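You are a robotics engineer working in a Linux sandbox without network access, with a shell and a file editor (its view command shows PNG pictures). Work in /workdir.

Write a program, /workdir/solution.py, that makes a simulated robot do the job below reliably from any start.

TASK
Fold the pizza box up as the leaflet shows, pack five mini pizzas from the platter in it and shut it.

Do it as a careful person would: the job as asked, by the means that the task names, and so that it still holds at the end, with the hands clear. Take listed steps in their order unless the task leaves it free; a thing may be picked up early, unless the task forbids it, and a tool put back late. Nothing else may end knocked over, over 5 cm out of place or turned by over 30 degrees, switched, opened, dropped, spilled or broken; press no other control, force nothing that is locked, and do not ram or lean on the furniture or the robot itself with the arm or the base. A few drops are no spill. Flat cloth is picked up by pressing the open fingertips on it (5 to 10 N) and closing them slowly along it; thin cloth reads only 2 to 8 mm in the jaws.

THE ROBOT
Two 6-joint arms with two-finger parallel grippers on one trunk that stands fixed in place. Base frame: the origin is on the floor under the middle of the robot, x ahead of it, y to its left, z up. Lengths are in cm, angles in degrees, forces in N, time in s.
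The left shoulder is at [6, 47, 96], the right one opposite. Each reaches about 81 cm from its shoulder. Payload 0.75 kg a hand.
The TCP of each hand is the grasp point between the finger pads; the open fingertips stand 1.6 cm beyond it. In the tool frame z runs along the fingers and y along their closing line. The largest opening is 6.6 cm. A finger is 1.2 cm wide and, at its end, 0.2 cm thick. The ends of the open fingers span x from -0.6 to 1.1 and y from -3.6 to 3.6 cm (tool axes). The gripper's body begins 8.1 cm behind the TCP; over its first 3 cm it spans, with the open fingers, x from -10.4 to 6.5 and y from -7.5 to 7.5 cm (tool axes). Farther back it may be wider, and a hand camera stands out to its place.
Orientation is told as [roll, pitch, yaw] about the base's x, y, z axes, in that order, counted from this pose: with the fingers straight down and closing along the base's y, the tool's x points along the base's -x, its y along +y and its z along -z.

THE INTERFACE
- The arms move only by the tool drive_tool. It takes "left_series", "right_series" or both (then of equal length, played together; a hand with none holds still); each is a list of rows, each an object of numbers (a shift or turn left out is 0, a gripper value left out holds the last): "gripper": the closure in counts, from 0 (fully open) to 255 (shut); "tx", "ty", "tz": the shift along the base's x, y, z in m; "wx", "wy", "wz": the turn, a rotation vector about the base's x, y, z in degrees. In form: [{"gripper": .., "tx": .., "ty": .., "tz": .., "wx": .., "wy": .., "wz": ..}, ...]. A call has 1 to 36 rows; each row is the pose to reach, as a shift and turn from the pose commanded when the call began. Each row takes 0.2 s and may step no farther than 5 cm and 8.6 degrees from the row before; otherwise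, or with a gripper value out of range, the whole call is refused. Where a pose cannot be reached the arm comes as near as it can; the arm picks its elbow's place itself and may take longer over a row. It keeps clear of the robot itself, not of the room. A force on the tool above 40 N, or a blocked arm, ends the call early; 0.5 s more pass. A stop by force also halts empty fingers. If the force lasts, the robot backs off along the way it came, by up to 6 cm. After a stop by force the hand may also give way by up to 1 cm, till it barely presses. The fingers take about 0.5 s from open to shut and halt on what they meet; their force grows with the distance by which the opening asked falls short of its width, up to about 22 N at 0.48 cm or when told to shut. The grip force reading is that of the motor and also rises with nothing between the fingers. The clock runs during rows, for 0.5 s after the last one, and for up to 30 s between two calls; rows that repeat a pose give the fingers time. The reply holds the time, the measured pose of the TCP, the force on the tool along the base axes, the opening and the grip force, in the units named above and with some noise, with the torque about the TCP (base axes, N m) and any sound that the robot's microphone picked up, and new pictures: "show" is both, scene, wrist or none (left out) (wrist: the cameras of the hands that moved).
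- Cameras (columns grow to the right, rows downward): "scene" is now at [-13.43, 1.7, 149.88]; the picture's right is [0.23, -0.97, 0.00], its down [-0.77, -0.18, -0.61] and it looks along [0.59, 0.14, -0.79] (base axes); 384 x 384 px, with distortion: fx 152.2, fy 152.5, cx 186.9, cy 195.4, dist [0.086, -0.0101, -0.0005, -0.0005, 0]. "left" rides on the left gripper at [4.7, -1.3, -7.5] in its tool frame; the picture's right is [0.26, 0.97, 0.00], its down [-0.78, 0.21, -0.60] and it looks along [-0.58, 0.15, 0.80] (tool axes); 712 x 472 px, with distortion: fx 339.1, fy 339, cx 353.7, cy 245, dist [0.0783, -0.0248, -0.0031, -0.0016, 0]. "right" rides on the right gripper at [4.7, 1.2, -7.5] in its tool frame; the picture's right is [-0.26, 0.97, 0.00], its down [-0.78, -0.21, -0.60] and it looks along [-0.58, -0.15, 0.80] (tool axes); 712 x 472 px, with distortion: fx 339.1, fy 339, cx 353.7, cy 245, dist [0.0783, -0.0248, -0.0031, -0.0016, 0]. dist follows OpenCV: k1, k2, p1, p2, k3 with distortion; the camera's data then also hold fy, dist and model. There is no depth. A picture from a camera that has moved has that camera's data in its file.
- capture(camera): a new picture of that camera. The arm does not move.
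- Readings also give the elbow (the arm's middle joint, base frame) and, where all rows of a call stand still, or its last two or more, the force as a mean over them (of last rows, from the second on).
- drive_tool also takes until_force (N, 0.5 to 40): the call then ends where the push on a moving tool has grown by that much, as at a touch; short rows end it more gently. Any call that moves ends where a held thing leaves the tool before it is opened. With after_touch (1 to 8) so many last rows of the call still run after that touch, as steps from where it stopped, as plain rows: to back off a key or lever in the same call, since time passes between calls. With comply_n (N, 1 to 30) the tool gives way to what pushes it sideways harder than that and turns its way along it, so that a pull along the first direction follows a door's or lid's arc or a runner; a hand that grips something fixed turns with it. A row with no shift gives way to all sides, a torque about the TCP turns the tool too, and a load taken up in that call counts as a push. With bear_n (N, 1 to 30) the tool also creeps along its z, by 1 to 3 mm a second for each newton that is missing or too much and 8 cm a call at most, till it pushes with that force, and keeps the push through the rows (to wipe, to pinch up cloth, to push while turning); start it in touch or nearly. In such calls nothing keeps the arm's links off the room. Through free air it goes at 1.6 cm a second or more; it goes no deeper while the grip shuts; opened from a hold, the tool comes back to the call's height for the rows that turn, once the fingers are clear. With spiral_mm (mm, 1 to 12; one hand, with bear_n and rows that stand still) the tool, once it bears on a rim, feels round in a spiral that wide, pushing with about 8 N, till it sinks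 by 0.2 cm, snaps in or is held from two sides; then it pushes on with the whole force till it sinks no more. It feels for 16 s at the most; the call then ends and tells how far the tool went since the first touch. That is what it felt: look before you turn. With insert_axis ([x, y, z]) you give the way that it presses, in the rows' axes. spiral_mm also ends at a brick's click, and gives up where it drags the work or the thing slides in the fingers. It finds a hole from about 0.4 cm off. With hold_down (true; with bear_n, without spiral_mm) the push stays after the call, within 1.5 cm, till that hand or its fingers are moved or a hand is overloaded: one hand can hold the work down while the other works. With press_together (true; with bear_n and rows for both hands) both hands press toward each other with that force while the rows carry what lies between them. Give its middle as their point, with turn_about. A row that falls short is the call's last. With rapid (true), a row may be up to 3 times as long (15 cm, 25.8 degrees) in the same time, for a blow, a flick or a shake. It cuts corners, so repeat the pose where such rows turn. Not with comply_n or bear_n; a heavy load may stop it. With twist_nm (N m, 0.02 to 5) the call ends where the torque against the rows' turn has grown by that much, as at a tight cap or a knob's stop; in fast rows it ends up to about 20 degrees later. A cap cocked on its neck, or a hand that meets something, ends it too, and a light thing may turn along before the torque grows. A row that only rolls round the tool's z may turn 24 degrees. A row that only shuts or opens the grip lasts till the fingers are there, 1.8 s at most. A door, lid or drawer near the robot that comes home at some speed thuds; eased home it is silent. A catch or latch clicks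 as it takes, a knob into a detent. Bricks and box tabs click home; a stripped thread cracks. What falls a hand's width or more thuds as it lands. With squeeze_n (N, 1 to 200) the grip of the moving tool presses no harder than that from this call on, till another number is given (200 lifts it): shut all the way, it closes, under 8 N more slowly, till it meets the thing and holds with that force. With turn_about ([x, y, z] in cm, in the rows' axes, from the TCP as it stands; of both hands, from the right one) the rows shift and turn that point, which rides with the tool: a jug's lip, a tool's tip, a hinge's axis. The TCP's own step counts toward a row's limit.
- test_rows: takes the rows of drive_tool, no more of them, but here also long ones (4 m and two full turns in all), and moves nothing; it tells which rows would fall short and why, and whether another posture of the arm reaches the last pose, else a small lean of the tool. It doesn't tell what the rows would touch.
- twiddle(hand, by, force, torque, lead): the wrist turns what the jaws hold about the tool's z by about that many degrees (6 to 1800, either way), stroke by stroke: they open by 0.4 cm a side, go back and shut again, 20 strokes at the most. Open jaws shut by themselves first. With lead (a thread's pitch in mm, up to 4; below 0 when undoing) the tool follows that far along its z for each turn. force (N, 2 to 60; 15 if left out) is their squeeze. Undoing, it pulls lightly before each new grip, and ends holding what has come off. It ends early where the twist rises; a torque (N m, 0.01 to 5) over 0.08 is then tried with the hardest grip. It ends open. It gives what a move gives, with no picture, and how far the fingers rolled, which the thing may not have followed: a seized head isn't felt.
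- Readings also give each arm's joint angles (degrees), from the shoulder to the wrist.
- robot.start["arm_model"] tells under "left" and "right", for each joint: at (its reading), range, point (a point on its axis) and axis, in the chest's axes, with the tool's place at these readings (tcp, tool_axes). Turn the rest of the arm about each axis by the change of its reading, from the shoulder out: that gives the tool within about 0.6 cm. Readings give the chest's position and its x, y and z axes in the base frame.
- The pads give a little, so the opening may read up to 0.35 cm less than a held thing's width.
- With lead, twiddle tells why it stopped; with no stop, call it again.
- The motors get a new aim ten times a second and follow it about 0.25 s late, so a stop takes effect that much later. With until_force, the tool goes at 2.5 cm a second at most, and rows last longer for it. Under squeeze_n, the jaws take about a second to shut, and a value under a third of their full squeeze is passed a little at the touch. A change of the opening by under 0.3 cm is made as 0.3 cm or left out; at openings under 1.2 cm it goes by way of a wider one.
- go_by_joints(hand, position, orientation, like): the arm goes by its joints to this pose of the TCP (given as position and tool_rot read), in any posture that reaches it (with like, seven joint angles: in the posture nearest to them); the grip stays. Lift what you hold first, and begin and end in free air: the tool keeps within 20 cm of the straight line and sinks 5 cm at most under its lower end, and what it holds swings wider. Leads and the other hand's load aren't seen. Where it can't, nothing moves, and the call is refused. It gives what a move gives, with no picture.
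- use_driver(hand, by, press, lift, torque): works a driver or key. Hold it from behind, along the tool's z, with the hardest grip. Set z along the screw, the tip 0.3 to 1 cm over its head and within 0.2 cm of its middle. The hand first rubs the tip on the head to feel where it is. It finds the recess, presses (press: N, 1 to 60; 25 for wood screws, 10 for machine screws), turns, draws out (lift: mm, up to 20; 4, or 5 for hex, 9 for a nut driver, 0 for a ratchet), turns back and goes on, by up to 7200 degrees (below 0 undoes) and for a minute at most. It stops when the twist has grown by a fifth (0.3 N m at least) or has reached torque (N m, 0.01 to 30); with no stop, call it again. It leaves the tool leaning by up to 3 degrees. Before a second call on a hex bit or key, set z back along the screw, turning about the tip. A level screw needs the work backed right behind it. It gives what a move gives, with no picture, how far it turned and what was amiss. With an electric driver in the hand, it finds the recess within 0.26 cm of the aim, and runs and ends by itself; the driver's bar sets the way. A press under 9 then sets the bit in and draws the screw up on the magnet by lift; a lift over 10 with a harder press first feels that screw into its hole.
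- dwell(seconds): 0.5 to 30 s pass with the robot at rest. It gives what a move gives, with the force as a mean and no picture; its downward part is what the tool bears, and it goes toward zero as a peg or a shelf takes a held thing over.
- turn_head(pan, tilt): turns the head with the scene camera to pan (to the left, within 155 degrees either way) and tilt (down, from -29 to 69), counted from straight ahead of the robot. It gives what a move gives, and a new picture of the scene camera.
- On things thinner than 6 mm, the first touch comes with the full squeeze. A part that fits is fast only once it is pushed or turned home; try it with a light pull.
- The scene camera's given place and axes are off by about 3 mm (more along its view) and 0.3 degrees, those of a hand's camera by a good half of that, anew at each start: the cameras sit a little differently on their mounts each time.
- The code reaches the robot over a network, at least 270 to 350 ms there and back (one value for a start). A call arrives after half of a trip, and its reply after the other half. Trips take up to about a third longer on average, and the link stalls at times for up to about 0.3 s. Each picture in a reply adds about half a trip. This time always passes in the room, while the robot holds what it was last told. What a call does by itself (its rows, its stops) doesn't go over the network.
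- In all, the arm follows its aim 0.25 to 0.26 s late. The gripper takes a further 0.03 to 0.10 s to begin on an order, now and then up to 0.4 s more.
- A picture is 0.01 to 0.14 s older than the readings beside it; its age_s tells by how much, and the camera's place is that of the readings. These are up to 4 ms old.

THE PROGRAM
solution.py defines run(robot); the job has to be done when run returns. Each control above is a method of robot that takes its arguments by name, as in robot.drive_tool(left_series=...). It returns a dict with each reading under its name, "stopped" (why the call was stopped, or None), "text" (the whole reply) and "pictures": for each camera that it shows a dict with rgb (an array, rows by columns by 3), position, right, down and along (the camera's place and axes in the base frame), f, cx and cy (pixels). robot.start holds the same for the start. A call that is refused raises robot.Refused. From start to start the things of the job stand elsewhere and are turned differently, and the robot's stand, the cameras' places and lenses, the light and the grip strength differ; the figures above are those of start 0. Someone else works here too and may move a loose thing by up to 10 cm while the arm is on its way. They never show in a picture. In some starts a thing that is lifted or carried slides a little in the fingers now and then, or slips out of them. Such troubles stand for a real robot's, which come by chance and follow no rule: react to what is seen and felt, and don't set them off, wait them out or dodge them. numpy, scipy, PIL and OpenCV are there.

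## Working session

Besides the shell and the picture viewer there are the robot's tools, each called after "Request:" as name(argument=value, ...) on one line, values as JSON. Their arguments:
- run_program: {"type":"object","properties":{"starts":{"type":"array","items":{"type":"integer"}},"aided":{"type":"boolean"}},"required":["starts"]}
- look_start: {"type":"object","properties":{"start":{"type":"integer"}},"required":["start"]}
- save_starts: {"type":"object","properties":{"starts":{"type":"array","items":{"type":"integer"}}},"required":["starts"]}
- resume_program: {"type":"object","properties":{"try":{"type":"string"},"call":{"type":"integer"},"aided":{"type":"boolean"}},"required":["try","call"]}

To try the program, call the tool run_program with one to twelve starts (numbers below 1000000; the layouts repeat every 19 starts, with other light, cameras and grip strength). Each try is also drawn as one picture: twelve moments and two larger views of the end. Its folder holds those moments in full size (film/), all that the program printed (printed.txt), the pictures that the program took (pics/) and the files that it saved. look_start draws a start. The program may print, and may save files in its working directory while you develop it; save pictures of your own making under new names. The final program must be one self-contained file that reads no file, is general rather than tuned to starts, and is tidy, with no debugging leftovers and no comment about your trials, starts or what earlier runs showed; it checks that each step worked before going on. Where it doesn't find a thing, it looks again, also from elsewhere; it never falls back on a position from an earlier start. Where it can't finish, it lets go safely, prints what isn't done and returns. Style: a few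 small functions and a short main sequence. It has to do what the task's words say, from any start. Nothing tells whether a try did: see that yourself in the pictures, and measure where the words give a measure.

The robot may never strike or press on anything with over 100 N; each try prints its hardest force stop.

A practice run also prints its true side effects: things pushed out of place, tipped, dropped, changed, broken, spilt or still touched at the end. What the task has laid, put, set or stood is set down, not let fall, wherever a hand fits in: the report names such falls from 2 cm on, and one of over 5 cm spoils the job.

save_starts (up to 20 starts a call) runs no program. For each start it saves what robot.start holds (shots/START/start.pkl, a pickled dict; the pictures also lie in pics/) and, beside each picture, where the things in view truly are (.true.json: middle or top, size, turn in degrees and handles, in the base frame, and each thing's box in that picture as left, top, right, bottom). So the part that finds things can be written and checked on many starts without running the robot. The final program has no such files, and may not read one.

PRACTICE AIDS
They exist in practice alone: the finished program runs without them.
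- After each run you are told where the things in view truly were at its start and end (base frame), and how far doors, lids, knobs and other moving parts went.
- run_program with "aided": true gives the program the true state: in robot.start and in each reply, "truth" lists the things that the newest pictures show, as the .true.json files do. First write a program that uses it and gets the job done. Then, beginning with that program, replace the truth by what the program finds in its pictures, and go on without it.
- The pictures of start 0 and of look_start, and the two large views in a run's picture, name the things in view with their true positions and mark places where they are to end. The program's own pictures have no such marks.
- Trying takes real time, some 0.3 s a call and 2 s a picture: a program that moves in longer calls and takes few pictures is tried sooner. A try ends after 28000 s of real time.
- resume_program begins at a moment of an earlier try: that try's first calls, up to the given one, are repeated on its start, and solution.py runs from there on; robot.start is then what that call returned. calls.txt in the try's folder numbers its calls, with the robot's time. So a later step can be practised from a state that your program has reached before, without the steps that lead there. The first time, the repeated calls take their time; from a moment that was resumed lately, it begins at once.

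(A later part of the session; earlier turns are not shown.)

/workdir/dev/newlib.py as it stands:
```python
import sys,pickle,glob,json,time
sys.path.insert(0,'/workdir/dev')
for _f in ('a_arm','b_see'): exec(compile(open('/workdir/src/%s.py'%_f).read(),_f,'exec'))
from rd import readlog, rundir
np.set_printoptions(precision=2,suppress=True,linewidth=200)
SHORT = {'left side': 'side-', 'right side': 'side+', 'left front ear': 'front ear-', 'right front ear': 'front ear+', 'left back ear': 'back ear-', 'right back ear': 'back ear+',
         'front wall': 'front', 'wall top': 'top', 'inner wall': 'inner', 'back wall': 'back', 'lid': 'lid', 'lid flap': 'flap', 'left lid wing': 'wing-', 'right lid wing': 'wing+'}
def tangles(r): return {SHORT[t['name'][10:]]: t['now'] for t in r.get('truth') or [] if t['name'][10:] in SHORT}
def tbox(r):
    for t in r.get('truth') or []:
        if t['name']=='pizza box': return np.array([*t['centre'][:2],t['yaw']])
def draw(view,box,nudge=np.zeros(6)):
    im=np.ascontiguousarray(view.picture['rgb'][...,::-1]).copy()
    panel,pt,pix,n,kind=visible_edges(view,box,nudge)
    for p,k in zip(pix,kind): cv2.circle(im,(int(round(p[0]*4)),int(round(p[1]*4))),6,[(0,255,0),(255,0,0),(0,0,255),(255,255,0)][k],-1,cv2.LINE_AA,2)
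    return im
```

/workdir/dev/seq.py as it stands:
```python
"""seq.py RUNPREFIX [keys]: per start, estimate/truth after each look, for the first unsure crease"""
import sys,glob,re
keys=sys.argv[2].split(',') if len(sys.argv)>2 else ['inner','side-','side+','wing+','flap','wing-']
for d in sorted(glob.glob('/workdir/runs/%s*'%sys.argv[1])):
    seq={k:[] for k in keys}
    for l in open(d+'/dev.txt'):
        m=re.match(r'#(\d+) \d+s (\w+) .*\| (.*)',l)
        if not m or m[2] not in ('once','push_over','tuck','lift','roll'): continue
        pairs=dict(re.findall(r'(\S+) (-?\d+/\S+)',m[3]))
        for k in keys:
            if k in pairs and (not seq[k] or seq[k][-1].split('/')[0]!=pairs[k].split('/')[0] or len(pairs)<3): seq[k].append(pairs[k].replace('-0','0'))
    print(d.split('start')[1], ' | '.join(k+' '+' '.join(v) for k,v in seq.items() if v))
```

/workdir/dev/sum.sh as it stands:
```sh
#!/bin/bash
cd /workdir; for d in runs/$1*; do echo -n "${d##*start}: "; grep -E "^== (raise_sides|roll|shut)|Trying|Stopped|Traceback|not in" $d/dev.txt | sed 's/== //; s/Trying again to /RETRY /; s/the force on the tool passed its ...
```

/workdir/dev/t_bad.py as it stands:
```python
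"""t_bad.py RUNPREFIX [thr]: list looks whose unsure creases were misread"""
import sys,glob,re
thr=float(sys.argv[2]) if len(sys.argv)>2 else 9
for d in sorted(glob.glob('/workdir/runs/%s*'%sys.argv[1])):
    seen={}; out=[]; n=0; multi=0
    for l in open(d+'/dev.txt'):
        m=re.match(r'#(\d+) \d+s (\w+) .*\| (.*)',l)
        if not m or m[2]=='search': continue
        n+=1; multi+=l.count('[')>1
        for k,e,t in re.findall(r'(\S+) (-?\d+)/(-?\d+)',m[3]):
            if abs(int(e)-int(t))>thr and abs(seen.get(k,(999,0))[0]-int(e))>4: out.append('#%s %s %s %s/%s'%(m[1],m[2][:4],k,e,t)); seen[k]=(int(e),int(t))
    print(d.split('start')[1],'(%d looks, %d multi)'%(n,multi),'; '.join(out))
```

Request:
run_program(starts=[20,22,24,25,28,29,30,32,34,37], aided=true)

```text
start 20: the program ran to its end; ended at 1190 s after 421 calls; force stops 0; side effects: none; picture: runs/060_start20/film.png
truly, at the start (base frame, cm): pizza box middle [37.2, 8.8, 74.1], turned -14.0 degrees; mini pizza middle [42.3, -36.9, 76.0], turned 53.0 degrees; pizza box inside top [37.2, 9.0, 74.3], turned -14.0 degrees; mini pizza middle [39.5, -27.9, 76.0], turned -17.0 degrees; mini pizza middle [45.8, -22.0, 76.0], turned -157.0 degrees; mini pizza middle [48.4, -31.1, 76.0], turned -87.0 degrees; mini pizza middle [54.6, -25.2, 76.0], turned 133.0 degrees; pizza box front wall middle [34.2, -3.4, 74.1], turned to -0.0 degrees (shut 90.0, open 0.0); platter middle [45.5, -28.0, 74.6], turned 133.0 degrees; pizza box wall top middle [33.5, -6.1, 74.1], turned to -0.0 degrees (shut 90.0, open 0.0); pizza box left side middle [25.5, 11.7, 74.1], turned to 0.0 degrees (shut 90.0, open 0.0); pizza box inner wall middle [32.9, -8.7, 74.1], turned to 0.0 degrees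 (shut 90.0, open 0.0); pizza box right side middle [48.9, 5.9, 74.1], turned to 0.0 degrees (shut 90.0, open 0.0); pizza box left front ear middle [22.4, -0.7, 74.1], turned to -0.0 degrees (shut 90.0, open 0.0); pizza box right front ear middle [45.8, -6.5, 74.1], turned to -0.0 degrees (shut 90.0, open 0.0); pizza box back wall middle [40.2, 21.0, 74.1], turned to -0.0 degrees (shut 90.0, open 0.0)
truly, at the end (base frame, cm): pizza box middle [40.9, 0.1, 74.1], turned -2.0 degrees; mini pizza middle [44.9, 4.9, 75.1], turned -127.0 degrees; pizza box inside top [40.9, 0.3, 74.3], turned -2.0 degrees; mini pizza middle [40.7, 0.5, 75.1], turned 170.0 degrees; mini pizza middle [44.3, -4.6, 75.1], turned -54.0 degrees; platter middle [45.5, -28.0, 74.6], turned 133.0 degrees; pizza box left back ear middle [34.3, 10.3, 76.6], turned to 89.6 degrees (shut 90.0, open 0.0); pizza box wall top middle [40.4, -9.7, 79.0], turned to 88.9 degrees (shut 90.0, open 0.0); pizza box left front ear middle [33.7, -9.4, 76.6], turned to 89.6 degrees (shut 90.0, open 0.0); pizza box back wall middle [41.3, 10.4, 76.6], turned to 87.5 degrees (shut 90.0, open 0.0); pizza box front wall middle [40.4, -10.0, 76.6], turned to 89.4 degrees (shut 90.0, open 0.0); pizza box inner wall middle [40.5, -9.3, 76.6], turned to 90.3 degrees (shut 90.0, open 0.0); pizza box lid flap middle [40.5, -8.9, 76.5], turned to 85.9 degrees (shut 90.0, open 0.0); pizza box right back ear middle [48.3, 9.7, 76.6], turned to 89.6 degrees (shut 90.0, open 0.0); pizza box lid middle [40.9, 0.8, 78.7], turned to 93.8 degrees (shut 90.0, open 0.0); pizza box left side middle [31.2, 0.6, 76.6], turned to 89.4 degrees (shut 90.0, open 0.0)
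truly, parts that move: pizza box front wall turns from 90 (shut) to 0 (open) degrees: -0 at the start, -0.1 to 99.1 on the way, 89.4 at the end; pizza box wall top turns from 90 (shut) to 0 (open) degrees: -0 at the start, -0 to 97.6 on the way, 88.9 at the end; pizza box left side turns from 90 (shut) to 0 (open) degrees: 0 at the start, 0 to 136.6 on the way, 89.4 at the end; pizza box inner wall turns from 90 (shut) to 0 (open) degrees: 0 at the start, 0 to 110.7 on the way, 90.3 at the end; pizza box right side turns from 90 (shut) to 0 (open) degrees: 0 at the start, 0 to 132.4 on the way, 89.4 at the end; pizza box left front ear turns from 90 (shut) to 0 (open) degrees: -0 at the start, -3.8 to 141.7 on the way, 89.6 at the end; pizza box right front ear turns from 90 (shut) to 0 (open) degrees: -0 at the start, -0.2 to 139.3 on the way, 89.6 at the end; pizza box back wall turns from 90 (shut) to 0 (open) degrees: -0 at the start, -0.1 to 89 on the way, 87.5 at the end
END [40.9  0.1 -2. ] be- 90 top 89 fe- 90 back 88 front 89 inner 90 flap 86 be+ 90 wing- 90 lid 94

start 22: the program ran to its end; ended at 1262 s after 439 calls; force stops 1, the hardest at 42 N; side effects: none; picture: runs/060_start22/film.png
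truly, at the start (base frame, cm): pizza box middle [45.9, 6.6, 74.1], turned 10.0 degrees; mini pizza middle [47.8, -23.2, 76.0], turned 46.0 degrees; pizza box inside top [45.9, 6.8, 74.3], turned 10.0 degrees; mini pizza middle [42.9, -31.3, 76.0], turned -24.0 degrees; mini pizza middle [51.5, -31.9, 76.0], turned 116.0 degrees; mini pizza middle [56.3, -23.8, 76.0], turned -174.0 degrees; mini pizza middle [39.3, -22.6, 76.0], turned -94.0 degrees; pizza box left side middle [34.1, 4.5, 74.1], turned to 0.0 degrees (shut 90.0, open 0.0); pizza box left front ear middle [36.2, -8.0, 74.1], turned to -0.0 degrees (shut 90.0, open 0.0); platter middle [47.5, -27.4, 74.6], turned -94.0 degrees; pizza box left back ear middle [32.0, 16.9, 74.1], turned to 0.0 degrees (shut 90.0, open 0.0); pizza box front wall middle [48.1, -5.8, 74.1], turned to -0.0 degrees (shut 90.0, open 0.0); pizza box wall top middle [48.5, -8.5, 74.1], turned to 0.0 degrees (shut 90.0, open 0.0); pizza box back wall middle [43.8, 19.0, 74.1], turned to -0.0 degrees (shut 90.0, open 0.0); pizza box inner wall middle [49.0, -11.2, 74.1], turned to 0.0 degrees (shut 90.0, open 0.0); pizza box right side middle [57.8, 8.6, 74.1], turned to 0.0 degrees (shut 90.0, open 0.0)
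truly, at the end (base frame, cm): pizza box middle [42.0, -0.9, 74.1], turned 4.0 degrees; mini pizza middle [45.5, 4.1, 75.1], turned -68.0 degrees; pizza box inside top [41.9, -0.7, 74.3], turned 4.0 degrees; mini pizza middle [37.6, 4.0, 75.1], turned 86.0 degrees; mini pizza middle [41.9, -0.6, 75.1], turned -134.0 degrees; mini pizza middle [46.0, -5.0, 75.1], turned 18.0 degrees; mini pizza middle [38.2, -5.8, 75.1], turned 163.0 degrees; pizza box lid flap middle [41.0, 13.3, 97.6], turned to 55.6 degrees (shut 90.0, open 0.0); pizza box left lid wing middle [31.9, 11.5, 87.3], turned to 89.8 degrees (shut 90.0, open 0.0); pizza box lid middle [41.0, 13.9, 86.8], turned to 46.3 degrees (shut 90.0, open 0.0); pizza box right lid wing middle [50.1, 12.7, 87.3], turned to 96.1 degrees (shut 90.0, open 0.0); platter middle [47.5, -27.4, 74.6], turned -94.0 degrees; pizza box left front ear middle [35.9, -11.1, 76.6], turned to 89.6 degrees (shut 90.0, open 0.0); pizza box wall top middle [42.6, -10.7, 79.0], turned to 90.0 degrees (shut 90.0, open 0.0); pizza box left back ear middle [34.3, 8.3, 76.6], turned to 93.2 degrees (shut 90.0, open 0.0); pizza box back wall middle [41.1, 11.2, 75.6], turned to 38.3 degrees (shut 90.0, open 0.0)
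truly, parts that move: pizza box left side turns from 90 (shut) to 0 (open) degrees: 0 at the start, 0 to 136 on the way, 89.2 at the end; pizza box left front ear turns from 90 (shut) to 0 (open) degrees: -0 at the start, -2.6 to 142.4 on the way, 89.6 at the end; pizza box left back ear turns from 90 (shut) to 0 (open) degrees: 0 at the start, -2.6 to 172 on the way, 93.2 at the end; pizza box front wall turns from 90 (shut) to 0 (open) degrees: -0 at the start, -0.1 to 98.4 on the way, 89.4 at the end; pizza box wall top turns from 90 (shut) to 0 (open) degrees: 0 at the start, 0 to 90.1 on the way, 90 at the end; pizza box back wall turns from 90 (shut) to 0 (open) degrees: -0 at the start, -0.1 to 47.6 on the way, 38.3 at the end; pizza box inner wall turns from 90 (shut) to 0 (open) degrees: 0 at the start, 0 to 110 on the way, 89.2 at the end; pizza box right side turns from 90 (shut) to 0 (open) degrees: 0 at the start, 0 to 140.1 on the way, 89.2 at the end
END [42.  -0.9  4. ] flap 56 wing- 90 lid 46 wing+ 96 fe- 90 top 90 be- 93 back 38

start 24: the program ran to its end; ended at 1327 s after 487 calls; force stops 0; side effects: none; picture: runs/060_start24/film.png
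truly, at the start (base frame, cm): pizza box middle [41.7, 12.0, 74.1], turned -5.0 degrees; mini pizza middle [52.1, -33.6, 76.0], turned 131.0 degrees; pizza box inside top [41.7, 12.2, 74.3], turned -5.0 degrees; mini pizza middle [43.7, -35.2, 76.0], turned -9.0 degrees; mini pizza middle [46.3, -26.2, 76.0], turned 61.0 degrees; mini pizza middle [38.0, -27.8, 76.0], turned -79.0 degrees; mini pizza middle [54.7, -24.6, 76.0], turned -159.0 degrees; pizza box left side middle [29.7, 13.1, 74.1], turned to 0.0 degrees (shut 90.0, open 0.0); pizza box front wall middle [40.6, -0.5, 74.1], turned to -0.0 degrees (shut 90.0, open 0.0); pizza box left front ear middle [28.6, 0.4, 74.1], turned to -0.0 degrees (shut 90.0, open 0.0); pizza box wall top middle [40.4, -3.3, 74.1], turned to 0.0 degrees (shut 90.0, open 0.0); pizza box inner wall middle [40.1, -5.9, 74.1], turned to 0.0 degrees (shut 90.0, open 0.0); pizza box left back ear middle [30.8, 25.5, 74.1], turned to 0.0 degrees (shut 90.0, open 0.0); pizza box back wall middle [42.8, 24.5, 74.1], turned to -0.0 degrees (shut 90.0, open 0.0); pizza box right side middle [53.7, 10.9, 74.1], turned to 0.0 degrees (shut 90.0, open 0.0); platter middle [47.1, -30.3, 74.6], turned -79.0 degrees
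truly, at the end (base frame, cm): pizza box middle [42.5, -0.9, 74.1], turned 3.0 degrees; mini pizza middle [45.9, 4.1, 75.1], turned 98.0 degrees; pizza box inside top [42.4, -0.7, 74.3], turned 3.0 degrees; mini pizza middle [38.2, 3.8, 75.1], turned -121.0 degrees; mini pizza middle [42.3, -0.7, 75.1], turned -44.0 degrees; mini pizza middle [46.4, -5.1, 75.1], turned 179.0 degrees; mini pizza middle [38.6, -5.5, 75.1], turned 36.0 degrees; pizza box lid flap middle [41.4, 22.3, 94.2], turned to 55.5 degrees (shut 90.0, open 0.0); pizza box left lid wing middle [32.4, 16.6, 85.2], turned to 89.5 degrees (shut 90.0, open 0.0); pizza box lid middle [41.6, 18.5, 84.0], turned to 45.1 degrees (shut 90.0, open 0.0); pizza box right lid wing middle [52.6, 18.7, 84.5], turned to 16.8 degrees (shut 90.0, open 0.0); pizza box back wall middle [41.9, 11.6, 74.8], turned to 16.2 degrees (shut 90.0, open 0.0); pizza box right back ear middle [49.0, 8.9, 76.6], turned to 98.6 degrees (shut 90.0, open 0.0); pizza box left side middle [32.8, -1.3, 76.6], turned to 89.1 degrees (shut 90.0, open 0.0); pizza box right side middle [52.1, -0.4, 76.6], turned to 89.1 degrees (shut 90.0, open 0.0); pizza box wall top middle [42.9, -10.7, 79.0], turned to 88.6 degrees (shut 90.0, open 0.0)
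truly, parts that move: pizza box left side turns from 90 (shut) to 0 (open) degrees: 0 at the start, 0 to 140 on the way, 89.1 at the end; pizza box front wall turns from 90 (shut) to 0 (open) degrees: -0 at the start, -0.1 to 99.3 on the way, 89.4 at the end; pizza box left front ear turns from 90 (shut) to 0 (open) degrees: -0 at the start, -10.9 to 147.6 on the way, 89.6 at the end; pizza box wall top turns from 90 (shut) to 0 (open) degrees: 0 at the start, 0 to 95.1 on the way, 88.6 at the end; pizza box inner wall turns from 90 (shut) to 0 (open) degrees: 0 at the start, 0 to 115.3 on the way, 90.6 at the end; pizza box left back ear turns from 90 (shut) to 0 (open) degrees: 0 at the start, -10.8 to 172 on the way, 90.1 at the end; pizza box back wall turns from 90 (shut) to 0 (open) degrees: -0 at the start, -0.1 to 90.5 on the way, 16.2 at the end; pizza box right side turns from 90 (shut) to 0 (open) degrees: 0 at the start, 0 to 138.4 on the way, 89.1 at the end
Stopped: could not shut the lid. Not done: shut.
END [42.5 -0.9  3. ] flap 56 wing- 90 lid 45 wing+ 17 be- 90 back 16 be+ 99 side- 89 side+ 89

start 25: the program ran to its end; ended at 1359 s after 492 calls; force stops 1, the hardest at 50 N; side effects: none; picture: runs/060_start25/film.png
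truly, at the start (base frame, cm): pizza box middle [46.6, 15.2, 74.1], turned -12.0 degrees; mini pizza middle [50.6, -31.6, 76.0], turned -154.0 degrees; pizza box inside top [46.7, 15.4, 74.3], turned -12.0 degrees; mini pizza middle [50.1, -22.2, 76.0], turned -84.0 degrees; mini pizza middle [58.3, -35.1, 76.0], turned 66.0 degrees; mini pizza middle [42.8, -28.1, 76.0], turned -14.0 degrees; mini pizza middle [57.9, -25.7, 76.0], turned 136.0 degrees; platter middle [52.3, -27.8, 74.6], turned 66.0 degrees; pizza box left front ear middle [32.1, 5.3, 74.1], turned to -0.0 degrees (shut 90.0, open 0.0); pizza box left side middle [34.8, 17.7, 74.1], turned to 0.0 degrees (shut 90.0, open 0.0); pizza box front wall middle [44.0, 2.9, 74.1], turned to -0.0 degrees (shut 90.0, open 0.0); pizza box wall top middle [43.4, 0.2, 74.1], turned to -0.0 degrees (shut 90.0, open 0.0); pizza box inner wall middle [42.8, -2.4, 74.1], turned to 0.0 degrees (shut 90.0, open 0.0); pizza box left back ear middle [37.5, 30.0, 74.1], turned to 0.0 degrees (shut 90.0, open 0.0); pizza box right front ear middle [55.7, 0.2, 74.1], turned to -0.0 degrees (shut 90.0, open 0.0); pizza box back wall middle [49.3, 27.5, 74.1], turned to -0.0 degrees (shut 90.0, open 0.0)
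truly, at the end (base frame, cm): pizza box middle [41.9, -10.5, 74.1], turned -5.0 degrees; mini pizza middle [46.3, -5.9, 75.1], turned -60.0 degrees; pizza box inside top [41.9, -10.3, 74.3], turned -5.0 degrees; mini pizza middle [38.3, -4.9, 75.1], turned 17.0 degrees; mini pizza middle [41.6, -9.5, 75.1], turned 171.0 degrees; mini pizza middle [45.4, -14.9, 75.1], turned -117.0 degrees; mini pizza middle [37.4, -14.2, 75.1], turned 108.0 degrees; pizza box lid flap middle [42.4, -5.1, 97.5], turned to 33.6 degrees (shut 90.0, open 0.0); pizza box lid middle [42.8, -0.6, 87.2], turned to 55.1 degrees (shut 90.0, open 0.0); pizza box left lid wing middle [33.4, -1.6, 86.9], turned to 87.3 degrees (shut 90.0, open 0.0); pizza box right lid wing middle [51.7, -3.3, 86.9], turned to 93.6 degrees (shut 90.0, open 0.0); pizza box left back ear middle [35.8, -0.1, 76.6], turned to 90.6 degrees (shut 90.0, open 0.0); pizza box back wall middle [43.0, 1.1, 76.1], turned to 53.4 degrees (shut 90.0, open 0.0); pizza box right back ear middle [49.8, -1.4, 76.6], turned to 90.6 degrees (shut 90.0, open 0.0); pizza box wall top middle [41.0, -20.3, 79.0], turned to 84.5 degrees (shut 90.0, open 0.0); pizza box left side middle [32.2, -9.6, 76.6], turned to 88.9 degrees (shut 90.0, open 0.0)
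truly, parts that move: pizza box left front ear turns from 90 (shut) to 0 (open) degrees: -0 at the start, -2.8 to 141.4 on the way, 89.6 at the end; pizza box left side turns from 90 (shut) to 0 (open) degrees: 0 at the start, 0 to 136 on the way, 88.9 at the end; pizza box front wall turns from 90 (shut) to 0 (open) degrees: -0 at the start, -0.1 to 99.7 on the way, 89.4 at the end; pizza box wall top turns from 90 (shut) to 0 (open) degrees: -0 at the start, -0 to 84.7 on the way, 84.5 at the end; pizza box inner wall turns from 90 (shut) to 0 (open) degrees: 0 at the start, 0 to 115.1 on the way, 94.6 at the end; pizza box left back ear turns from 90 (shut) to 0 (open) degrees: 0 at the start, -2.8 to 172 on the way, 90.6 at the end; pizza box right front ear turns from 90 (shut) to 0 (open) degrees: -0 at the start, -1.3 to 139.7 on the way, 89.6 at the end; pizza box back wall turns from 90 (shut) to 0 (open) degrees: -0 at the start, -0.3 to 90.1 on the way, 53.4 at the end
Stopped: could not shut the lid. Not done: shut.
END [ 41.9 -10.5  -5. ] flap 34 lid 55 wing- 87 wing+ 94 be- 91 back 53 be+ 91 top 84 side- 89

start 28: the program ran to its end; ended at 913 s after 327 calls; force stops 0; side effects: none; picture: runs/060_start28/film.png
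truly, at the start (base frame, cm): pizza box middle [37.5, 3.2, 74.1], turned -27.0 degrees; mini pizza middle [32.1, -33.5, 76.0], turned -81.0 degrees; pizza box inside top [37.6, 3.3, 74.3], turned -27.0 degrees; mini pizza middle [25.1, -39.9, 76.0], turned -11.0 degrees; mini pizza middle [41.0, -46.0, 76.0], turned 69.0 degrees; mini pizza middle [40.1, -36.7, 76.0], turned 139.0 degrees; mini pizza middle [33.0, -42.9, 76.0], turned -151.0 degrees; pizza box front wall middle [31.9, -8.1, 74.1], turned to 0.0 degrees (shut 90.0, open 0.0); pizza box left front ear middle [21.1, -2.8, 74.1], turned to 0.0 degrees (shut 90.0, open 0.0); pizza box wall top middle [30.7, -10.5, 74.1], turned to 0.0 degrees (shut 90.0, open 0.0); pizza box inner wall middle [29.5, -12.9, 74.1], turned to 0.0 degrees (shut 90.0, open 0.0); platter middle [34.6, -39.0, 74.6], turned 69.0 degrees; pizza box left side middle [26.7, 8.6, 74.1], turned to 0.0 degrees (shut 90.0, open 0.0); pizza box right front ear middle [42.6, -13.6, 74.1], turned to -0.0 degrees (shut 90.0, open 0.0); pizza box right side middle [48.3, -2.2, 74.1], turned to 0.0 degrees (shut 90.0, open 0.0); pizza box back wall middle [43.2, 14.4, 74.1], turned to -0.0 degrees (shut 90.0, open 0.0)
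truly, at the end (base frame, cm): pizza box middle [39.8, -0.2, 74.2], turned 7.0 degrees; mini pizza middle [32.1, -33.5, 76.0], turned -81.0 degrees; pizza box inside top [39.7, 0.0, 74.3], turned 7.0 degrees; mini pizza middle [25.1, -39.9, 76.0], turned -11.0 degrees; mini pizza middle [41.0, -46.0, 76.0], turned 69.0 degrees; mini pizza middle [40.1, -36.7, 76.0], turned 139.0 degrees; mini pizza middle [33.0, -42.9, 76.0], turned -151.0 degrees; pizza box lid flap middle [35.1, 35.8, 74.2], turned to 0.1 degrees (shut 90.0, open 0.0); pizza box right lid wing middle [47.4, 26.0, 74.8], turned to 20.8 degrees (shut 90.0, open 0.0); pizza box lid middle [36.6, 24.3, 74.1], turned to 0.0 degrees (shut 90.0, open 0.0); platter middle [34.6, -39.0, 74.6], turned 69.0 degrees; pizza box left lid wing middle [25.6, 23.2, 74.2], turned to 0.3 degrees (shut 90.0, open 0.0); pizza box right back ear middle [45.4, 10.4, 76.6], turned to 91.2 degrees (shut 90.0, open 0.0); pizza box back wall middle [38.2, 12.3, 74.2], turned to -0.0 degrees (shut 90.0, open 0.0); pizza box wall top middle [41.0, -9.9, 79.0], turned to 88.3 degrees (shut 90.0, open 0.0); pizza box front wall middle [41.1, -10.3, 76.6], turned to 89.4 degrees (shut 90.0, open 0.0)
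truly, parts that move: pizza box front wall turns from 90 (shut) to 0 (open) degrees: 0 at the start, -0.1 to 98.9 on the way, 89.4 at the end; pizza box left front ear turns from 90 (shut) to 0 (open) degrees: 0 at the start, -15.5 to 145.3 on the way, 89.6 at the end; pizza box wall top turns from 90 (shut) to 0 (open) degrees: 0 at the start, 0 to 94 on the way, 88.3 at the end; pizza box inner wall turns from 90 (shut) to 0 (open) degrees: 0 at the start, 0 to 110.3 on the way, 90.8 at the end; pizza box left side turns from 90 (shut) to 0 (open) degrees: 0 at the start, 0 to 142.5 on the way, 91.2 at the end; pizza box right front ear turns from 90 (shut) to 0 (open) degrees: -0 at the start, -5.9 to 143.5 on the way, 89.6 at the end; pizza box right side turns from 90 (shut) to 0 (open) degrees: 0 at the start, 0 to 139.3 on the way, 89.1 at the end; pizza box back wall turns from 90 (shut) to 0 (open) degrees: -0 at the start, -0.1 to 0.2 on the way, -0 at the end
Stopped: could not fold the wing+. Not done: raise lid, pack, shut.
END [39.8 -0.2  7. ] flap 0 wing+ 21 lid 0 wing- 0 be+ 91 back -0 top 88 front 89

start 29: the program ran to its end; ended at 1182 s after 411 calls; force stops 1, the hardest at 46 N; side effects: none; picture: runs/060_start29/film.png
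truly, at the start (base frame, cm): pizza box middle [38.8, 8.1, 74.1], turned 4.0 degrees; mini pizza middle [61.4, -34.8, 76.0], turned 150.0 degrees; pizza box inside top [38.8, 8.2, 74.3], turned 4.0 degrees; mini pizza middle [48.4, -23.9, 76.0], turned -130.0 degrees; mini pizza middle [52.8, -38.6, 76.0], turned 80.0 degrees; mini pizza middle [46.2, -33.0, 76.0], turned -60.0 degrees; mini pizza middle [54.9, -29.4, 76.0], turned 10.0 degrees; pizza box left side middle [26.7, 7.2, 74.1], turned to 0.0 degrees (shut 90.0, open 0.0); pizza box left front ear middle [27.7, -5.5, 74.1], turned to -0.0 degrees (shut 90.0, open 0.0); pizza box front wall middle [39.7, -4.5, 74.1], turned to -0.0 degrees (shut 90.0, open 0.0); platter middle [52.2, -32.6, 74.6], turned -130.0 degrees; pizza box wall top middle [39.9, -7.2, 74.1], turned to -0.0 degrees (shut 90.0, open 0.0); pizza box inner wall middle [40.1, -9.9, 74.1], turned to 0.0 degrees (shut 90.0, open 0.0); pizza box left back ear middle [25.8, 19.7, 74.1], turned to 0.0 degrees (shut 90.0, open 0.0); pizza box back wall middle [37.8, 20.6, 74.1], turned to -0.0 degrees (shut 90.0, open 0.0); pizza box right side middle [50.8, 9.0, 74.1], turned to 0.0 degrees (shut 90.0, open 0.0)
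truly, at the end (base frame, cm): pizza box middle [40.9, 0.1, 74.1], turned -4.0 degrees; pizza box inside top [40.9, 0.2, 74.3], turned -4.0 degrees; pizza box wall top middle [40.2, -9.8, 79.0], turned to 88.4 degrees (shut 90.0, open 0.0); pizza box left back ear middle [34.6, 10.3, 76.5], turned to 89.8 degrees (shut 90.0, open 0.0); pizza box front wall middle [40.2, -10.1, 76.6], turned to 89.4 degrees (shut 90.0, open 0.0); platter middle [52.2, -32.6, 74.6], turned -130.0 degrees; pizza box inner wall middle [40.2, -9.4, 76.6], turned to 90.8 degrees (shut 90.0, open 0.0); pizza box lid flap middle [40.2, -8.9, 76.6], turned to 85.9 degrees (shut 90.0, open 0.0); pizza box back wall middle [41.6, 10.3, 76.6], turned to 87.5 degrees (shut 90.0, open 0.0); pizza box right back ear middle [48.5, 9.4, 76.6], turned to 89.5 degrees (shut 90.0, open 0.0); pizza box left side middle [31.3, 0.7, 76.6], turned to 90.4 degrees (shut 90.0, open 0.0); pizza box lid middle [40.9, 0.8, 78.7], turned to 93.8 degrees (shut 90.0, open 0.0); pizza box right lid wing middle [49.9, -0.1, 76.9], turned to 96.3 degrees (shut 90.0, open 0.0)
truly, parts that move: pizza box left side turns from 90 (shut) to 0 (open) degrees: 0 at the start, 0 to 142.7 on the way, 90.4 at the end; pizza box left front ear turns from 90 (shut) to 0 (open) degrees: -0 at the start, -16.1 to 148.4 on the way, 89.6 at the end; pizza box front wall turns from 90 (shut) to 0 (open) degrees: -0 at the start, -0.1 to 99.6 on the way, 89.4 at the end; pizza box wall top turns from 90 (shut) to 0 (open) degrees: -0 at the start, -0 to 94.5 on the way, 88.4 at the end; pizza box inner wall turns from 90 (shut) to 0 (open) degrees: 0 at the start, 0 to 116.8 on the way, 90.8 at the end; pizza box left back ear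 turns from 90 (shut) to 0 (open) degrees: 0 at the start, -16.1 to 172 on the way, 89.8 at the end; pizza box back wall turns from 90 (shut) to 0 (open) degrees: -0 at the start, -0.7 to 90.6 on the way, 87.5 at the end; pizza box right side turns from 90 (shut) to 0 (open) degrees: 0 at the start, 0 to 138.1 on the way, 89.4 at the end
END [40.9  0.1 -4. ] top 88 be- 90 front 89 inner 91 flap 86 back 88 be+ 90 wing- 91 side- 90 lid 94 wing+ 96

start 30: the program ran to its end; ended at 1241 s after 442 calls; force stops 1, the hardest at 40 N; side effects: none; picture: runs/060_start30/film.png
truly, at the start (base frame, cm): pizza box middle [45.9, 2.0, 74.1], turned -3.0 degrees; mini pizza middle [39.9, -24.4, 76.0], turned -97.0 degrees; pizza box inside top [45.9, 2.2, 74.3], turned -3.0 degrees; mini pizza middle [35.0, -40.7, 76.0], turned -17.0 degrees; mini pizza middle [37.5, -32.6, 76.0], turned 123.0 degrees; mini pizza middle [46.8, -30.8, 76.0], turned -167.0 degrees; mini pizza middle [44.3, -39.1, 76.0], turned 53.0 degrees; pizza box left side middle [33.8, 2.7, 74.1], turned to 0.0 degrees (shut 90.0, open 0.0); pizza box left front ear middle [33.1, -10.0, 74.1], turned to -0.0 degrees (shut 90.0, open 0.0); pizza box left back ear middle [34.6, 15.2, 74.1], turned to 0.0 degrees (shut 90.0, open 0.0); platter middle [41.5, -33.8, 74.6], turned -17.0 degrees; pizza box front wall middle [45.1, -10.5, 74.1], turned to -0.0 degrees (shut 90.0, open 0.0); pizza box wall top middle [44.9, -13.3, 74.1], turned to -0.0 degrees (shut 90.0, open 0.0); pizza box inner wall middle [44.8, -16.0, 74.1], turned to 0.0 degrees (shut 90.0, open 0.0); pizza box back wall middle [46.6, 14.6, 74.1], turned to -0.0 degrees (shut 90.0, open 0.0); pizza box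 right side middle [57.9, 1.3, 74.1], turned to 0.0 degrees (shut 90.0, open 0.0)
truly, at the end (base frame, cm): pizza box middle [40.5, -0.7, 74.1], turned -8.0 degrees; mini pizza middle [45.3, 3.4, 75.1], turned -77.0 degrees; pizza box inside top [40.6, -0.6, 74.3], turned -8.0 degrees; platter middle [41.5, -33.8, 74.6], turned -17.0 degrees; pizza box wall top middle [39.2, -10.5, 79.0], turned to 89.2 degrees (shut 90.0, open 0.0); pizza box left back ear middle [35.0, 10.0, 76.6], turned to 89.5 degrees (shut 90.0, open 0.0); pizza box front wall middle [39.1, -10.8, 76.6], turned to 89.4 degrees (shut 90.0, open 0.0); pizza box inner wall middle [39.2, -10.1, 76.6], turned to 90.0 degrees (shut 90.0, open 0.0); pizza box lid flap middle [39.3, -9.7, 76.5], turned to 86.8 degrees (shut 90.0, open 0.0); pizza box back wall middle [41.9, 9.4, 76.6], turned to 88.3 degrees (shut 90.0, open 0.0); pizza box right back ear middle [48.8, 8.0, 76.6], turned to 91.1 degrees (shut 90.0, open 0.0); pizza box left lid wing middle [31.5, 0.9, 76.8], turned to 89.8 degrees (shut 90.0, open 0.0); pizza box left side middle [31.0, 0.6, 76.6], turned to 89.3 degrees (shut 90.0, open 0.0); pizza box lid middle [40.6, -0.1, 78.7], turned to 93.1 degrees (shut 90.0, open 0.0); pizza box right lid wing middle [49.5, -1.6, 76.8], turned to 96.5 degrees (shut 90.0, open 0.0); pizza box right side middle [50.1, -2.1, 76.6], turned to 89.4 degrees (shut 90.0, open 0.0)
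truly, parts that move: pizza box left side turns from 90 (shut) to 0 (open) degrees: 0 at the start, 0 to 137 on the way, 89.3 at the end; pizza box left front ear turns from 90 (shut) to 0 (open) degrees: -0 at the start, -4.4 to 150.3 on the way, 89.6 at the end; pizza box left back ear turns from 90 (shut) to 0 (open) degrees: 0 at the start, -4.4 to 170.4 on the way, 89.5 at the end; pizza box front wall turns from 90 (shut) to 0 (open) degrees: -0 at the start, -0.1 to 98.6 on the way, 89.4 at the end; pizza box wall top turns from 90 (shut) to 0 (open) degrees: -0 at the start, -0 to 95 on the way, 89.2 at the end; pizza box inner wall turns from 90 (shut) to 0 (open) degrees: 0 at the start, 0 to 113.2 on the way, 90 at the end; pizza box back wall turns from 90 (shut) to 0 (open) degrees: -0 at the start, -0.4 to 90.5 on the way, 88.3 at the end; pizza box right side turns from 90 (shut) to 0 (open) degrees: 0 at the start, 0 to 137.3 on the way, 89.4 at the end
END [40.5 -0.7 -8. ] top 89 be- 90 front 89 inner 90 flap 87 back 88 be+ 91 wing- 90 side- 89 lid 93 wing+ 96 side+ 89

start 32: the program ran to its end; ended at 846 s after 319 calls; force stops 0; side effects: none; picture: runs/060_start32/film.png
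truly, at the start (base frame, cm): pizza box middle [40.6, 9.8, 74.1], turned 18.0 degrees; mini pizza middle [59.3, -31.4, 76.0], turned 120.0 degrees; pizza box inside top [40.6, 10.0, 74.3], turned 18.0 degrees; mini pizza middle [50.6, -35.0, 76.0], turned -170.0 degrees; mini pizza middle [52.7, -25.8, 76.0], turned -100.0 degrees; mini pizza middle [44.1, -29.5, 76.0], turned -30.0 degrees; mini pizza middle [57.1, -40.5, 76.0], turned 50.0 degrees; pizza box left side middle [29.1, 6.1, 74.1], turned to 0.0 degrees (shut 90.0, open 0.0); pizza box left front ear middle [33.0, -6.0, 74.1], turned to -0.0 degrees (shut 90.0, open 0.0); pizza box front wall middle [44.4, -2.2, 74.1], turned to -0.0 degrees (shut 90.0, open 0.0); pizza box wall top middle [45.3, -4.8, 74.1], turned to -0.0 degrees (shut 90.0, open 0.0); pizza box left back ear middle [25.3, 18.1, 74.1], turned to 0.0 degrees (shut 90.0, open 0.0); pizza box inner wall middle [46.1, -7.3, 74.1], turned to 0.0 degrees (shut 90.0, open 0.0); pizza box back wall middle [36.8, 21.8, 74.1], turned to -0.0 degrees (shut 90.0, open 0.0); platter middle [53.3, -31.8, 74.6], turned 50.0 degrees; pizza box right side middle [52.1, 13.5, 74.1], turned to 0.0 degrees (shut 90.0, open 0.0)
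truly, at the end (base frame, cm): pizza box middle [41.8, 8.2, 74.2], turned 3.0 degrees; mini pizza middle [59.3, -31.4, 76.0], turned 120.0 degrees; pizza box inside top [41.8, 8.3, 74.3], turned 3.0 degrees; mini pizza middle [50.6, -35.0, 76.0], turned -170.0 degrees; mini pizza middle [52.7, -25.8, 76.0], turned -100.0 degrees; mini pizza middle [44.1, -29.5, 76.0], turned -30.0 degrees; mini pizza middle [57.1, -40.5, 76.0], turned 50.0 degrees; pizza box back wall middle [41.2, 20.7, 74.1], turned to -0.0 degrees (shut 90.0, open 0.0); pizza box left side middle [31.4, 7.6, 76.4], turned to 71.2 degrees (shut 90.0, open 0.0); pizza box lid middle [40.6, 32.8, 74.1], turned to 0.0 degrees (shut 90.0, open 0.0); pizza box left lid wing middle [29.5, 32.5, 74.2], turned to 0.0 degrees (shut 90.0, open 0.0); pizza box right back ear middle [53.2, 21.3, 74.7], turned to 0.6 degrees (shut 90.0, open 0.0); pizza box right side middle [53.8, 8.8, 74.7], turned to 12.8 degrees (shut 90.0, open 0.0); pizza box right lid wing middle [51.7, 33.6, 74.2], turned to 0.7 degrees (shut 90.0, open 0.0); pizza box left front ear middle [34.6, -2.9, 77.3], turned to 73.2 degrees (shut 90.0, open 0.0); pizza box inner wall middle [42.6, -6.7, 80.4], turned to 7.0 degrees (shut 90.0, open 0.0)
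truly, parts that move: pizza box left side turns from 90 (shut) to 0 (open) degrees: 0 at the start, 0 to 137.1 on the way, 71.2 at the end; pizza box left front ear turns from 90 (shut) to 0 (open) degrees: -0 at the start, -4.6 to 140.8 on the way, 73.2 at the end; pizza box front wall turns from 90 (shut) to 0 (open) degrees: -0 at the start, -0.1 to 102.8 on the way, 50.7 at the end; pizza box wall top turns from 90 (shut) to 0 (open) degrees: -0 at the start, -0 to 14.9 on the way, 1.3 at the end; pizza box left back ear turns from 90 (shut) to 0 (open) degrees: 0 at the start, -4.6 to 172 on the way, 90.4 at the end; pizza box inner wall turns from 90 (shut) to 0 (open) degrees: 0 at the start, 0 to 20.7 on the way, 7 at the end; pizza box back wall turns from 90 (shut) to 0 (open) degrees: -0 at the start, -0 to 1.6 on the way, -0 at the end; pizza box right side turns from 90 (shut) to 0 (open) degrees: 0 at the start, 0 to 61.3 on the way, 12.8 at the end
Stopped: could not roll the front wall. Not done: roll front, raise lid, pack, shut.
END [41.8  8.2  3. ] back -0 side- 71 lid 0 wing- 0 be+ 1 side+ 13 wing+ 1 fe- 73 inner 7

start 34: the program ran to its end; ended at 604 s after 228 calls; force stops 0; side effects: none; picture: runs/060_start34/film.png
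truly, at the start (base frame, cm): pizza box middle [36.1, 2.5, 74.1], turned -1.0 degrees; mini pizza middle [52.4, -38.0, 76.0], turned 131.0 degrees; pizza box inside top [36.1, 2.6, 74.3], turned -1.0 degrees; mini pizza middle [43.6, -23.4, 76.0], turned -149.0 degrees; mini pizza middle [43.0, -38.7, 76.0], turned 61.0 degrees; mini pizza middle [48.0, -30.7, 76.0], turned -9.0 degrees; mini pizza middle [38.6, -31.3, 76.0], turned -79.0 degrees; pizza box left side middle [24.1, 2.6, 74.1], turned to 0.0 degrees (shut 90.0, open 0.0); pizza box left front ear middle [23.9, -10.1, 74.1], turned to -0.0 degrees (shut 90.0, open 0.0); pizza box front wall middle [36.0, -10.1, 74.1], turned to -0.0 degrees (shut 90.0, open 0.0); pizza box wall top middle [35.9, -12.8, 74.1], turned to 0.0 degrees (shut 90.0, open 0.0); pizza box inner wall middle [35.9, -15.5, 74.1], turned to 0.0 degrees (shut 90.0, open 0.0); pizza box left back ear middle [24.3, 15.2, 74.1], turned to 0.0 degrees (shut 90.0, open 0.0); pizza box back wall middle [36.3, 15.1, 74.1], turned to -0.0 degrees (shut 90.0, open 0.0); pizza box right side middle [48.2, 2.3, 74.1], turned to 0.0 degrees (shut 90.0, open 0.0); pizza box right front ear middle [48.0, -10.4, 74.1], turned to -0.0 degrees (shut 90.0, open 0.0)
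truly, at the end (base frame, cm): pizza box middle [39.0, 4.9, 74.2], turned 4.0 degrees; mini pizza middle [52.4, -38.0, 76.0], turned 131.0 degrees; pizza box inside top [39.0, 5.1, 74.3], turned 4.0 degrees; mini pizza middle [43.6, -23.4, 76.0], turned -149.0 degrees; mini pizza middle [43.0, -38.7, 76.0], turned 61.0 degrees; mini pizza middle [48.0, -30.7, 76.0], turned -9.0 degrees; mini pizza middle [38.6, -31.3, 76.0], turned -79.0 degrees; pizza box front wall middle [39.9, -7.6, 74.2], turned to 0.1 degrees (shut 90.0, open 0.0); pizza box wall top middle [40.1, -10.4, 74.2], turned to 0.2 degrees (shut 90.0, open 0.0); pizza box left front ear middle [29.5, -8.5, 76.4], turned to -5.3 degrees (shut 90.0, open 0.0); pizza box left side middle [28.9, 4.2, 76.5], turned to 77.5 degrees (shut 90.0, open 0.0); pizza box inner wall middle [40.3, -13.0, 74.4], turned to 6.0 degrees (shut 90.0, open 0.0); pizza box right front ear middle [51.9, -6.9, 74.7], turned to 0.0 degrees (shut 90.0, open 0.0); pizza box right side middle [51.0, 5.8, 74.7], turned to 12.2 degrees (shut 90.0, open 0.0); pizza box back wall middle [38.1, 17.5, 74.1], turned to -0.0 degrees (shut 90.0, open 0.0); pizza box right back ear middle [50.1, 18.3, 74.7], turned to 0.9 degrees (shut 90.0, open 0.0)
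truly, parts that move: pizza box left side turns from 90 (shut) to 0 (open) degrees: 0 at the start, 0 to 143.7 on the way, 77.5 at the end; pizza box left front ear turns from 90 (shut) to 0 (open) degrees: -0 at the start, -18.6 to 0.1 on the way, -5.3 at the end; pizza box front wall turns from 90 (shut) to 0 (open) degrees: -0 at the start, -0.1 to 0.1 on the way, 0.1 at the end; pizza box wall top turns from 90 (shut) to 0 (open) degrees: 0 at the start, 0 to 14.7 on the way, 0.2 at the end; pizza box inner wall turns from 90 (shut) to 0 (open) degrees: 0 at the start, 0 to 22.9 on the way, 6 at the end; pizza box left back ear turns from 90 (shut) to 0 (open) degrees: 0 at the start, -18.6 to 0.1 on the way, -5.3 at the end; pizza box back wall turns from 90 (shut) to 0 (open) degrees: -0 at the start, -0 to 0.8 on the way, -0 at the end; pizza box right side turns from 90 (shut) to 0 (open) degrees: 0 at the start, 0 to 57.4 on the way, 12.2 at the end
Stopped: could not tuck the back ear+. Not done: tuck ears, raise front, roll front, raise lid, pack, shut.
END [39.   4.9  4. ] front 0 top 0 fe- -5 side- 78 inner 6 fe+ 0 side+ 12 back -0 be+ 1

start 37: the program ran to its end; ended at 1302 s after 469 calls; force stops 0; side effects: none; picture: runs/060_start37/film.png
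truly, at the start (base frame, cm): pizza box middle [42.4, 7.4, 74.1], turned -22.0 degrees; mini pizza middle [36.7, -35.2, 76.0], turned 106.0 degrees; pizza box inside top [42.5, 7.6, 74.3], turned -22.0 degrees; mini pizza middle [41.3, -43.4, 76.0], turned 36.0 degrees; mini pizza middle [41.5, -28.1, 76.0], turned -114.0 degrees; mini pizza middle [46.1, -36.3, 76.0], turned 176.0 degrees; mini pizza middle [32.0, -42.2, 76.0], turned -34.0 degrees; pizza box left front ear middle [26.5, 0.0, 74.1], turned to -0.0 degrees (shut 90.0, open 0.0); pizza box wall top middle [36.8, -6.8, 74.1], turned to 0.0 degrees (shut 90.0, open 0.0); pizza box inner wall middle [35.8, -9.3, 74.1], turned to 0.0 degrees (shut 90.0, open 0.0); pizza box front wall middle [37.8, -4.3, 74.1], turned to -0.0 degrees (shut 90.0, open 0.0); pizza box left side middle [31.2, 11.9, 74.1], turned to 0.0 degrees (shut 90.0, open 0.0); pizza box right front ear middle [49.0, -8.8, 74.1], turned to -0.0 degrees (shut 90.0, open 0.0); pizza box right side middle [53.7, 3.0, 74.1], turned to 0.0 degrees (shut 90.0, open 0.0); pizza box left back ear middle [35.8, 23.5, 74.1], turned to 0.0 degrees (shut 90.0, open 0.0); platter middle [40.2, -37.5, 74.6], turned -34.0 degrees
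truly, at the end (base frame, cm): pizza box middle [44.4, -9.9, 74.1], turned 4.0 degrees; mini pizza middle [47.6, -4.6, 75.1], turned -77.0 degrees; pizza box inside top [44.4, -9.7, 74.3], turned 4.0 degrees; mini pizza middle [40.0, -4.8, 75.1], turned 154.0 degrees; mini pizza middle [44.1, -8.6, 75.1], turned -133.0 degrees; mini pizza middle [48.5, -13.1, 75.1], turned 86.0 degrees; mini pizza middle [40.7, -13.6, 75.1], turned 22.0 degrees; pizza box lid flap middle [44.0, -3.5, 98.2], turned to -4.3 degrees (shut 90.0, open 0.0); pizza box lid middle [43.7, 0.1, 87.2], turned to 55.4 degrees (shut 90.0, open 0.0); pizza box left lid wing middle [34.5, -2.5, 86.9], turned to 86.5 degrees (shut 90.0, open 0.0); pizza box right lid wing middle [52.9, -1.1, 86.9], turned to 92.4 degrees (shut 90.0, open 0.0); pizza box back wall middle [43.6, 1.7, 76.1], turned to 53.1 degrees (shut 90.0, open 0.0); pizza box left back ear middle [36.8, -0.6, 76.6], turned to 90.5 degrees (shut 90.0, open 0.0); pizza box right back ear middle [50.7, 0.4, 76.6], turned to 90.5 degrees (shut 90.0, open 0.0); pizza box left side middle [34.8, -10.6, 76.6], turned to 89.8 degrees (shut 90.0, open 0.0); platter middle [40.2, -37.5, 74.6], turned -34.0 degrees
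truly, parts that move: pizza box left front ear turns from 90 (shut) to 0 (open) degrees: -0 at the start, -15.4 to 141.1 on the way, 89.6 at the end; pizza box wall top turns from 90 (shut) to 0 (open) degrees: 0 at the start, 0 to 88.2 on the way, 88 at the end; pizza box inner wall turns from 90 (shut) to 0 (open) degrees: 0 at the start, 0 to 111.9 on the way, 91.2 at the end; pizza box front wall turns from 90 (shut) to 0 (open) degrees: -0 at the start, -0.1 to 98.4 on the way, 89.4 at the end; pizza box left side turns from 90 (shut) to 0 (open) degrees: 0 at the start, 0 to 142.2 on the way, 89.8 at the end; pizza box right front ear turns from 90 (shut) to 0 (open) degrees: -0 at the start, -5.3 to 137.7 on the way, 89.6 at the end; pizza box right side turns from 90 (shut) to 0 (open) degrees: 0 at the start, 0 to 138.9 on the way, 89.1 at the end; pizza box left back ear turns from 90 (shut) to 0 (open) degrees: 0 at the start, -15.4 to 172 on the way, 90.5 at the end
Stopped: could not shut the lid. Not done: shut.
END [44.4 -9.9  4. ] flap -4 lid 55 wing- 86 wing+ 92 back 53 be- 90 be+ 90 side- 90
```

```bash
cd /workdir; dev/sum.sh 060; python3 dev/seq.py 060; python3 dev/t_bad.py 060
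```

```text
20: raise_sides#66;roll_front#168;RETRY slide the box into place: the box is not where it was;RETRY fold the wing+: the box is not where it was;RETRY raise the lid: the box is not where it was;shut#395;
22: raise_sides#45;RETRY fold the side+: the box is not where it was;roll_front#179;RETRY fold the wing+: the box is not where it was;RETRY lift the edge of the wing-: row 8 (left hand): F> 42 N ;shut#419;RETRY shut the lid: out of the right hand's reach;
24: raise_sides#51;roll_front#183;RETRY slide the box into place: the box is not where it was;RETRY fold the wing+: the box is not where it was;RETRY fold the wing+: the box is not where it was;shut#444;RETRY shut the lid: out of the right hand's reach;RETRY shut the lid: the box is not where it was;RETRY shut the lid: the box is not where it was;RETRY shut the lid: the box is not where it was;Stopped: could not shut the lid. ;
25: raise_sides#57;roll_front#166;RETRY lift the edge of the wing+: the box is not where it was;RETRY fold the wing+: the box is not where it was;RETRY lift the edge of the wing-: row 2 (left hand): F> 50 N ;RETRY pack all the pizzas: no more pizzas to be seen;shut#432;RETRY shut the lid: the box is not where it was;RETRY shut the lid: the box is not where it was;RETRY shut the lid: the box is not where it was;Stopped: could not shut the lid. ;
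28: raise_sides#62;roll_front#178;RETRY fold the wing+: the box is not where it was;RETRY fold the wing+: the box is not where it was;RETRY fold the wing+: the box is not where it was;Stopped: could not fold the wing+. ;
29: raise_sides#52;roll_front#175;RETRY lift the edge of the wing-: row 2 (left hand): F> 46 N ;shut#385;
30: raise_sides#51;RETRY lift the edge of the side+: out of the left hand's reach;RETRY tuck the front ear-: row 13 (right hand): F> 40 N ;roll_front#209;shut#416;
32: raise_sides#67;RETRY fold the side+: the box is not where it was;RETRY tuck the back ear+: the box is not where it was;RETRY tuck the front ear+: the box is not where it was;roll_front#241;RETRY slide the box into place: the box is not where it was;RETRY slide the box into place: the box is not where it was;RETRY roll the front wall: the two walls are not together;RETRY roll the front wall: the box is not where it was;RETRY roll the front wall: the box is not where it was;RETRY roll the front wall: the box is not where it was;Stopped: could not roll the front wall. ;
34: raise_sides#52;RETRY fold the side+: the box is not where it was;RETRY tuck the back ear+: the box is not where it was;RETRY tuck the back ear+: the box is not where it was;RETRY tuck the back ear+: the box is not where it was;RETRY tuck the back ear+: the box is not where it was;Stopped: could not tuck the back ear+. ;
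37: raise_sides#68;roll_front#187;RETRY raise the lid: the box is not where it was;shut#407;RETRY shut the lid: the box is not where it was;RETRY shut the lid: the box is not where it was;RETRY shut the lid: the box is not where it was;Stopped: could not shut the lid. ;
20 inner 99/90 | side- 71/67 89/89 | side+ 89/89 | flap 47/54 48/55
22 inner 99/89 | side- 71/66 90/89 | side+ 74/68 86/89 | wing- 97/90
24 inner 99/90 99/90 | side- 72/68 90/89 | side+ 72/67 86/89 | wing+ 93/17 | wing- 94/90
25 inner 99/94 | side- 89/89 | side+ 70/65 88/89 | flap 86/34 55/34 | wing- 96/90
28 inner 99/91 | side- 76/70 90/91 | side+ 72/67 89/89
29 inner 99/91 | side- 73/78 62/67 61/66 91/92 | side+ 72/66 86/89 | wing- 95/91
30 inner 99/90 | side- 90/89 | side+ 89/89
32 side- 60/65 | side+ 78/13 78/13 78/13 57/13
34 side+ 76/12 75/12
37 inner 99/91 | side- 76/72 91/91 | side+ 74/67 87/89 | flap 54/45 86/-4 55/-4 | wing- 95/90
20 (44 looks, 13 multi) #238 look wing+ 42/82; #306 slid top 68/89; #328 lift back 0/20
22 (47 looks, 10 multi) #109 look side+ 44/30; #173 tuck fe+ 94/73; #211 roll top 80/90; #211 roll inner 99/89; #226 look wing+ -1/12; #240 look wing+ 8/28; #258 look wing+ 45/80; #437 reco back 86/38; #437 reco lid 91/46
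24 (51 looks, 20 multi) #240 look wing+ 47/35; #249 look wing+ 41/24; #270 reco wing+ 81/16; #292 reco wing+ 93/16; #464 reco back 87/28; #464 reco lid 71/52; #464 reco flap 56/67
25 (53 looks, 13 multi) #154 tuck fe- 84/73; #250 look wing+ 32/82; #301 look wing- 1/11; #456 once flap 86/34; #468 once back 47/73; #468 once flap 55/34; #468 once be- 90/110; #468 once be+ 90/112
28 (34 looks, 14 multi) #233 look wing+ 17/34; #239 reco wing+ 49/34; #257 reco wing+ 59/25; #267 look wing+ 52/25; #285 look wing+ 46/24; #312 reco wing+ 59/21; #324 look wing+ 75/21
29 (45 looks, 6 multi) #276 look wing- 0/14
30 (47 looks, 10 multi) #209 push fe+ 86/73; #260 look top 72/89; #305 look flap 39/49
32 (31 looks, 16 multi) #119 look side+ 47/28; #128 look side+ 63/13; #163 reco side+ 78/13; #184 tuck be+ 82/0; #241 push side+ 57/13; #296 reco side- 60/71
34 (22 looks, 10 multi) #88 look side- 56/70; #106 look side+ 26/13; #113 look side+ 45/26; #120 look side+ 50/12; #127 look side+ 45/12; #159 tuck side+ 76/12
37 (52 looks, 10 multi) #282 look flap 55/45; #331 lift back 0/17; #433 once flap 86/-4; #445 once back 49/72; #445 once flap 55/-4; #445 once be- 92/106; #445 once be+ 91/114
```

```bash
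cd /workdir/dev; sed -i "s/'once','push_over'/'once','look_at_flap','push_over'/" seq.py; python3 t_look.py 060_start34 106 113 120; cp ../tmp/o.png ../tmp/o1.png;  python3 t_look.py 060_start25 248 249 250; python3 -c "
import cv2,numpy as np
cv2.imwrite('/workdir/tmp/o.png',np.vstack([cv2.imread('/workdir/tmp/o1.png'),cv2.imread('/workdir/tmp/o.png')]))"
```

```text
106 91 0.46 [43.25  5.31 74.06] 2.7 [42.5  4.7  2. ] side+ 25/13 back ear- 0/-5
113 67 0.52 [42.82  5.79 74.06] 2.6 [42.2  4.8  2. ] side+ 45/26 back ear- 0/-5
120 47 0.38 [40.86  6.27 74.06] 2.2 [40.  5.  3.] side+ 48/12 back ear- 0/-5
248 33 0.23 [39.98 -0.1  74.27] 1.3 [40.1 -0.3  1. ] top 77/85
250 69 0.32 [40.16  0.1  74.27] 1.6 [40.1 -0.3  1. ] top 77/85 inner 99/94
```

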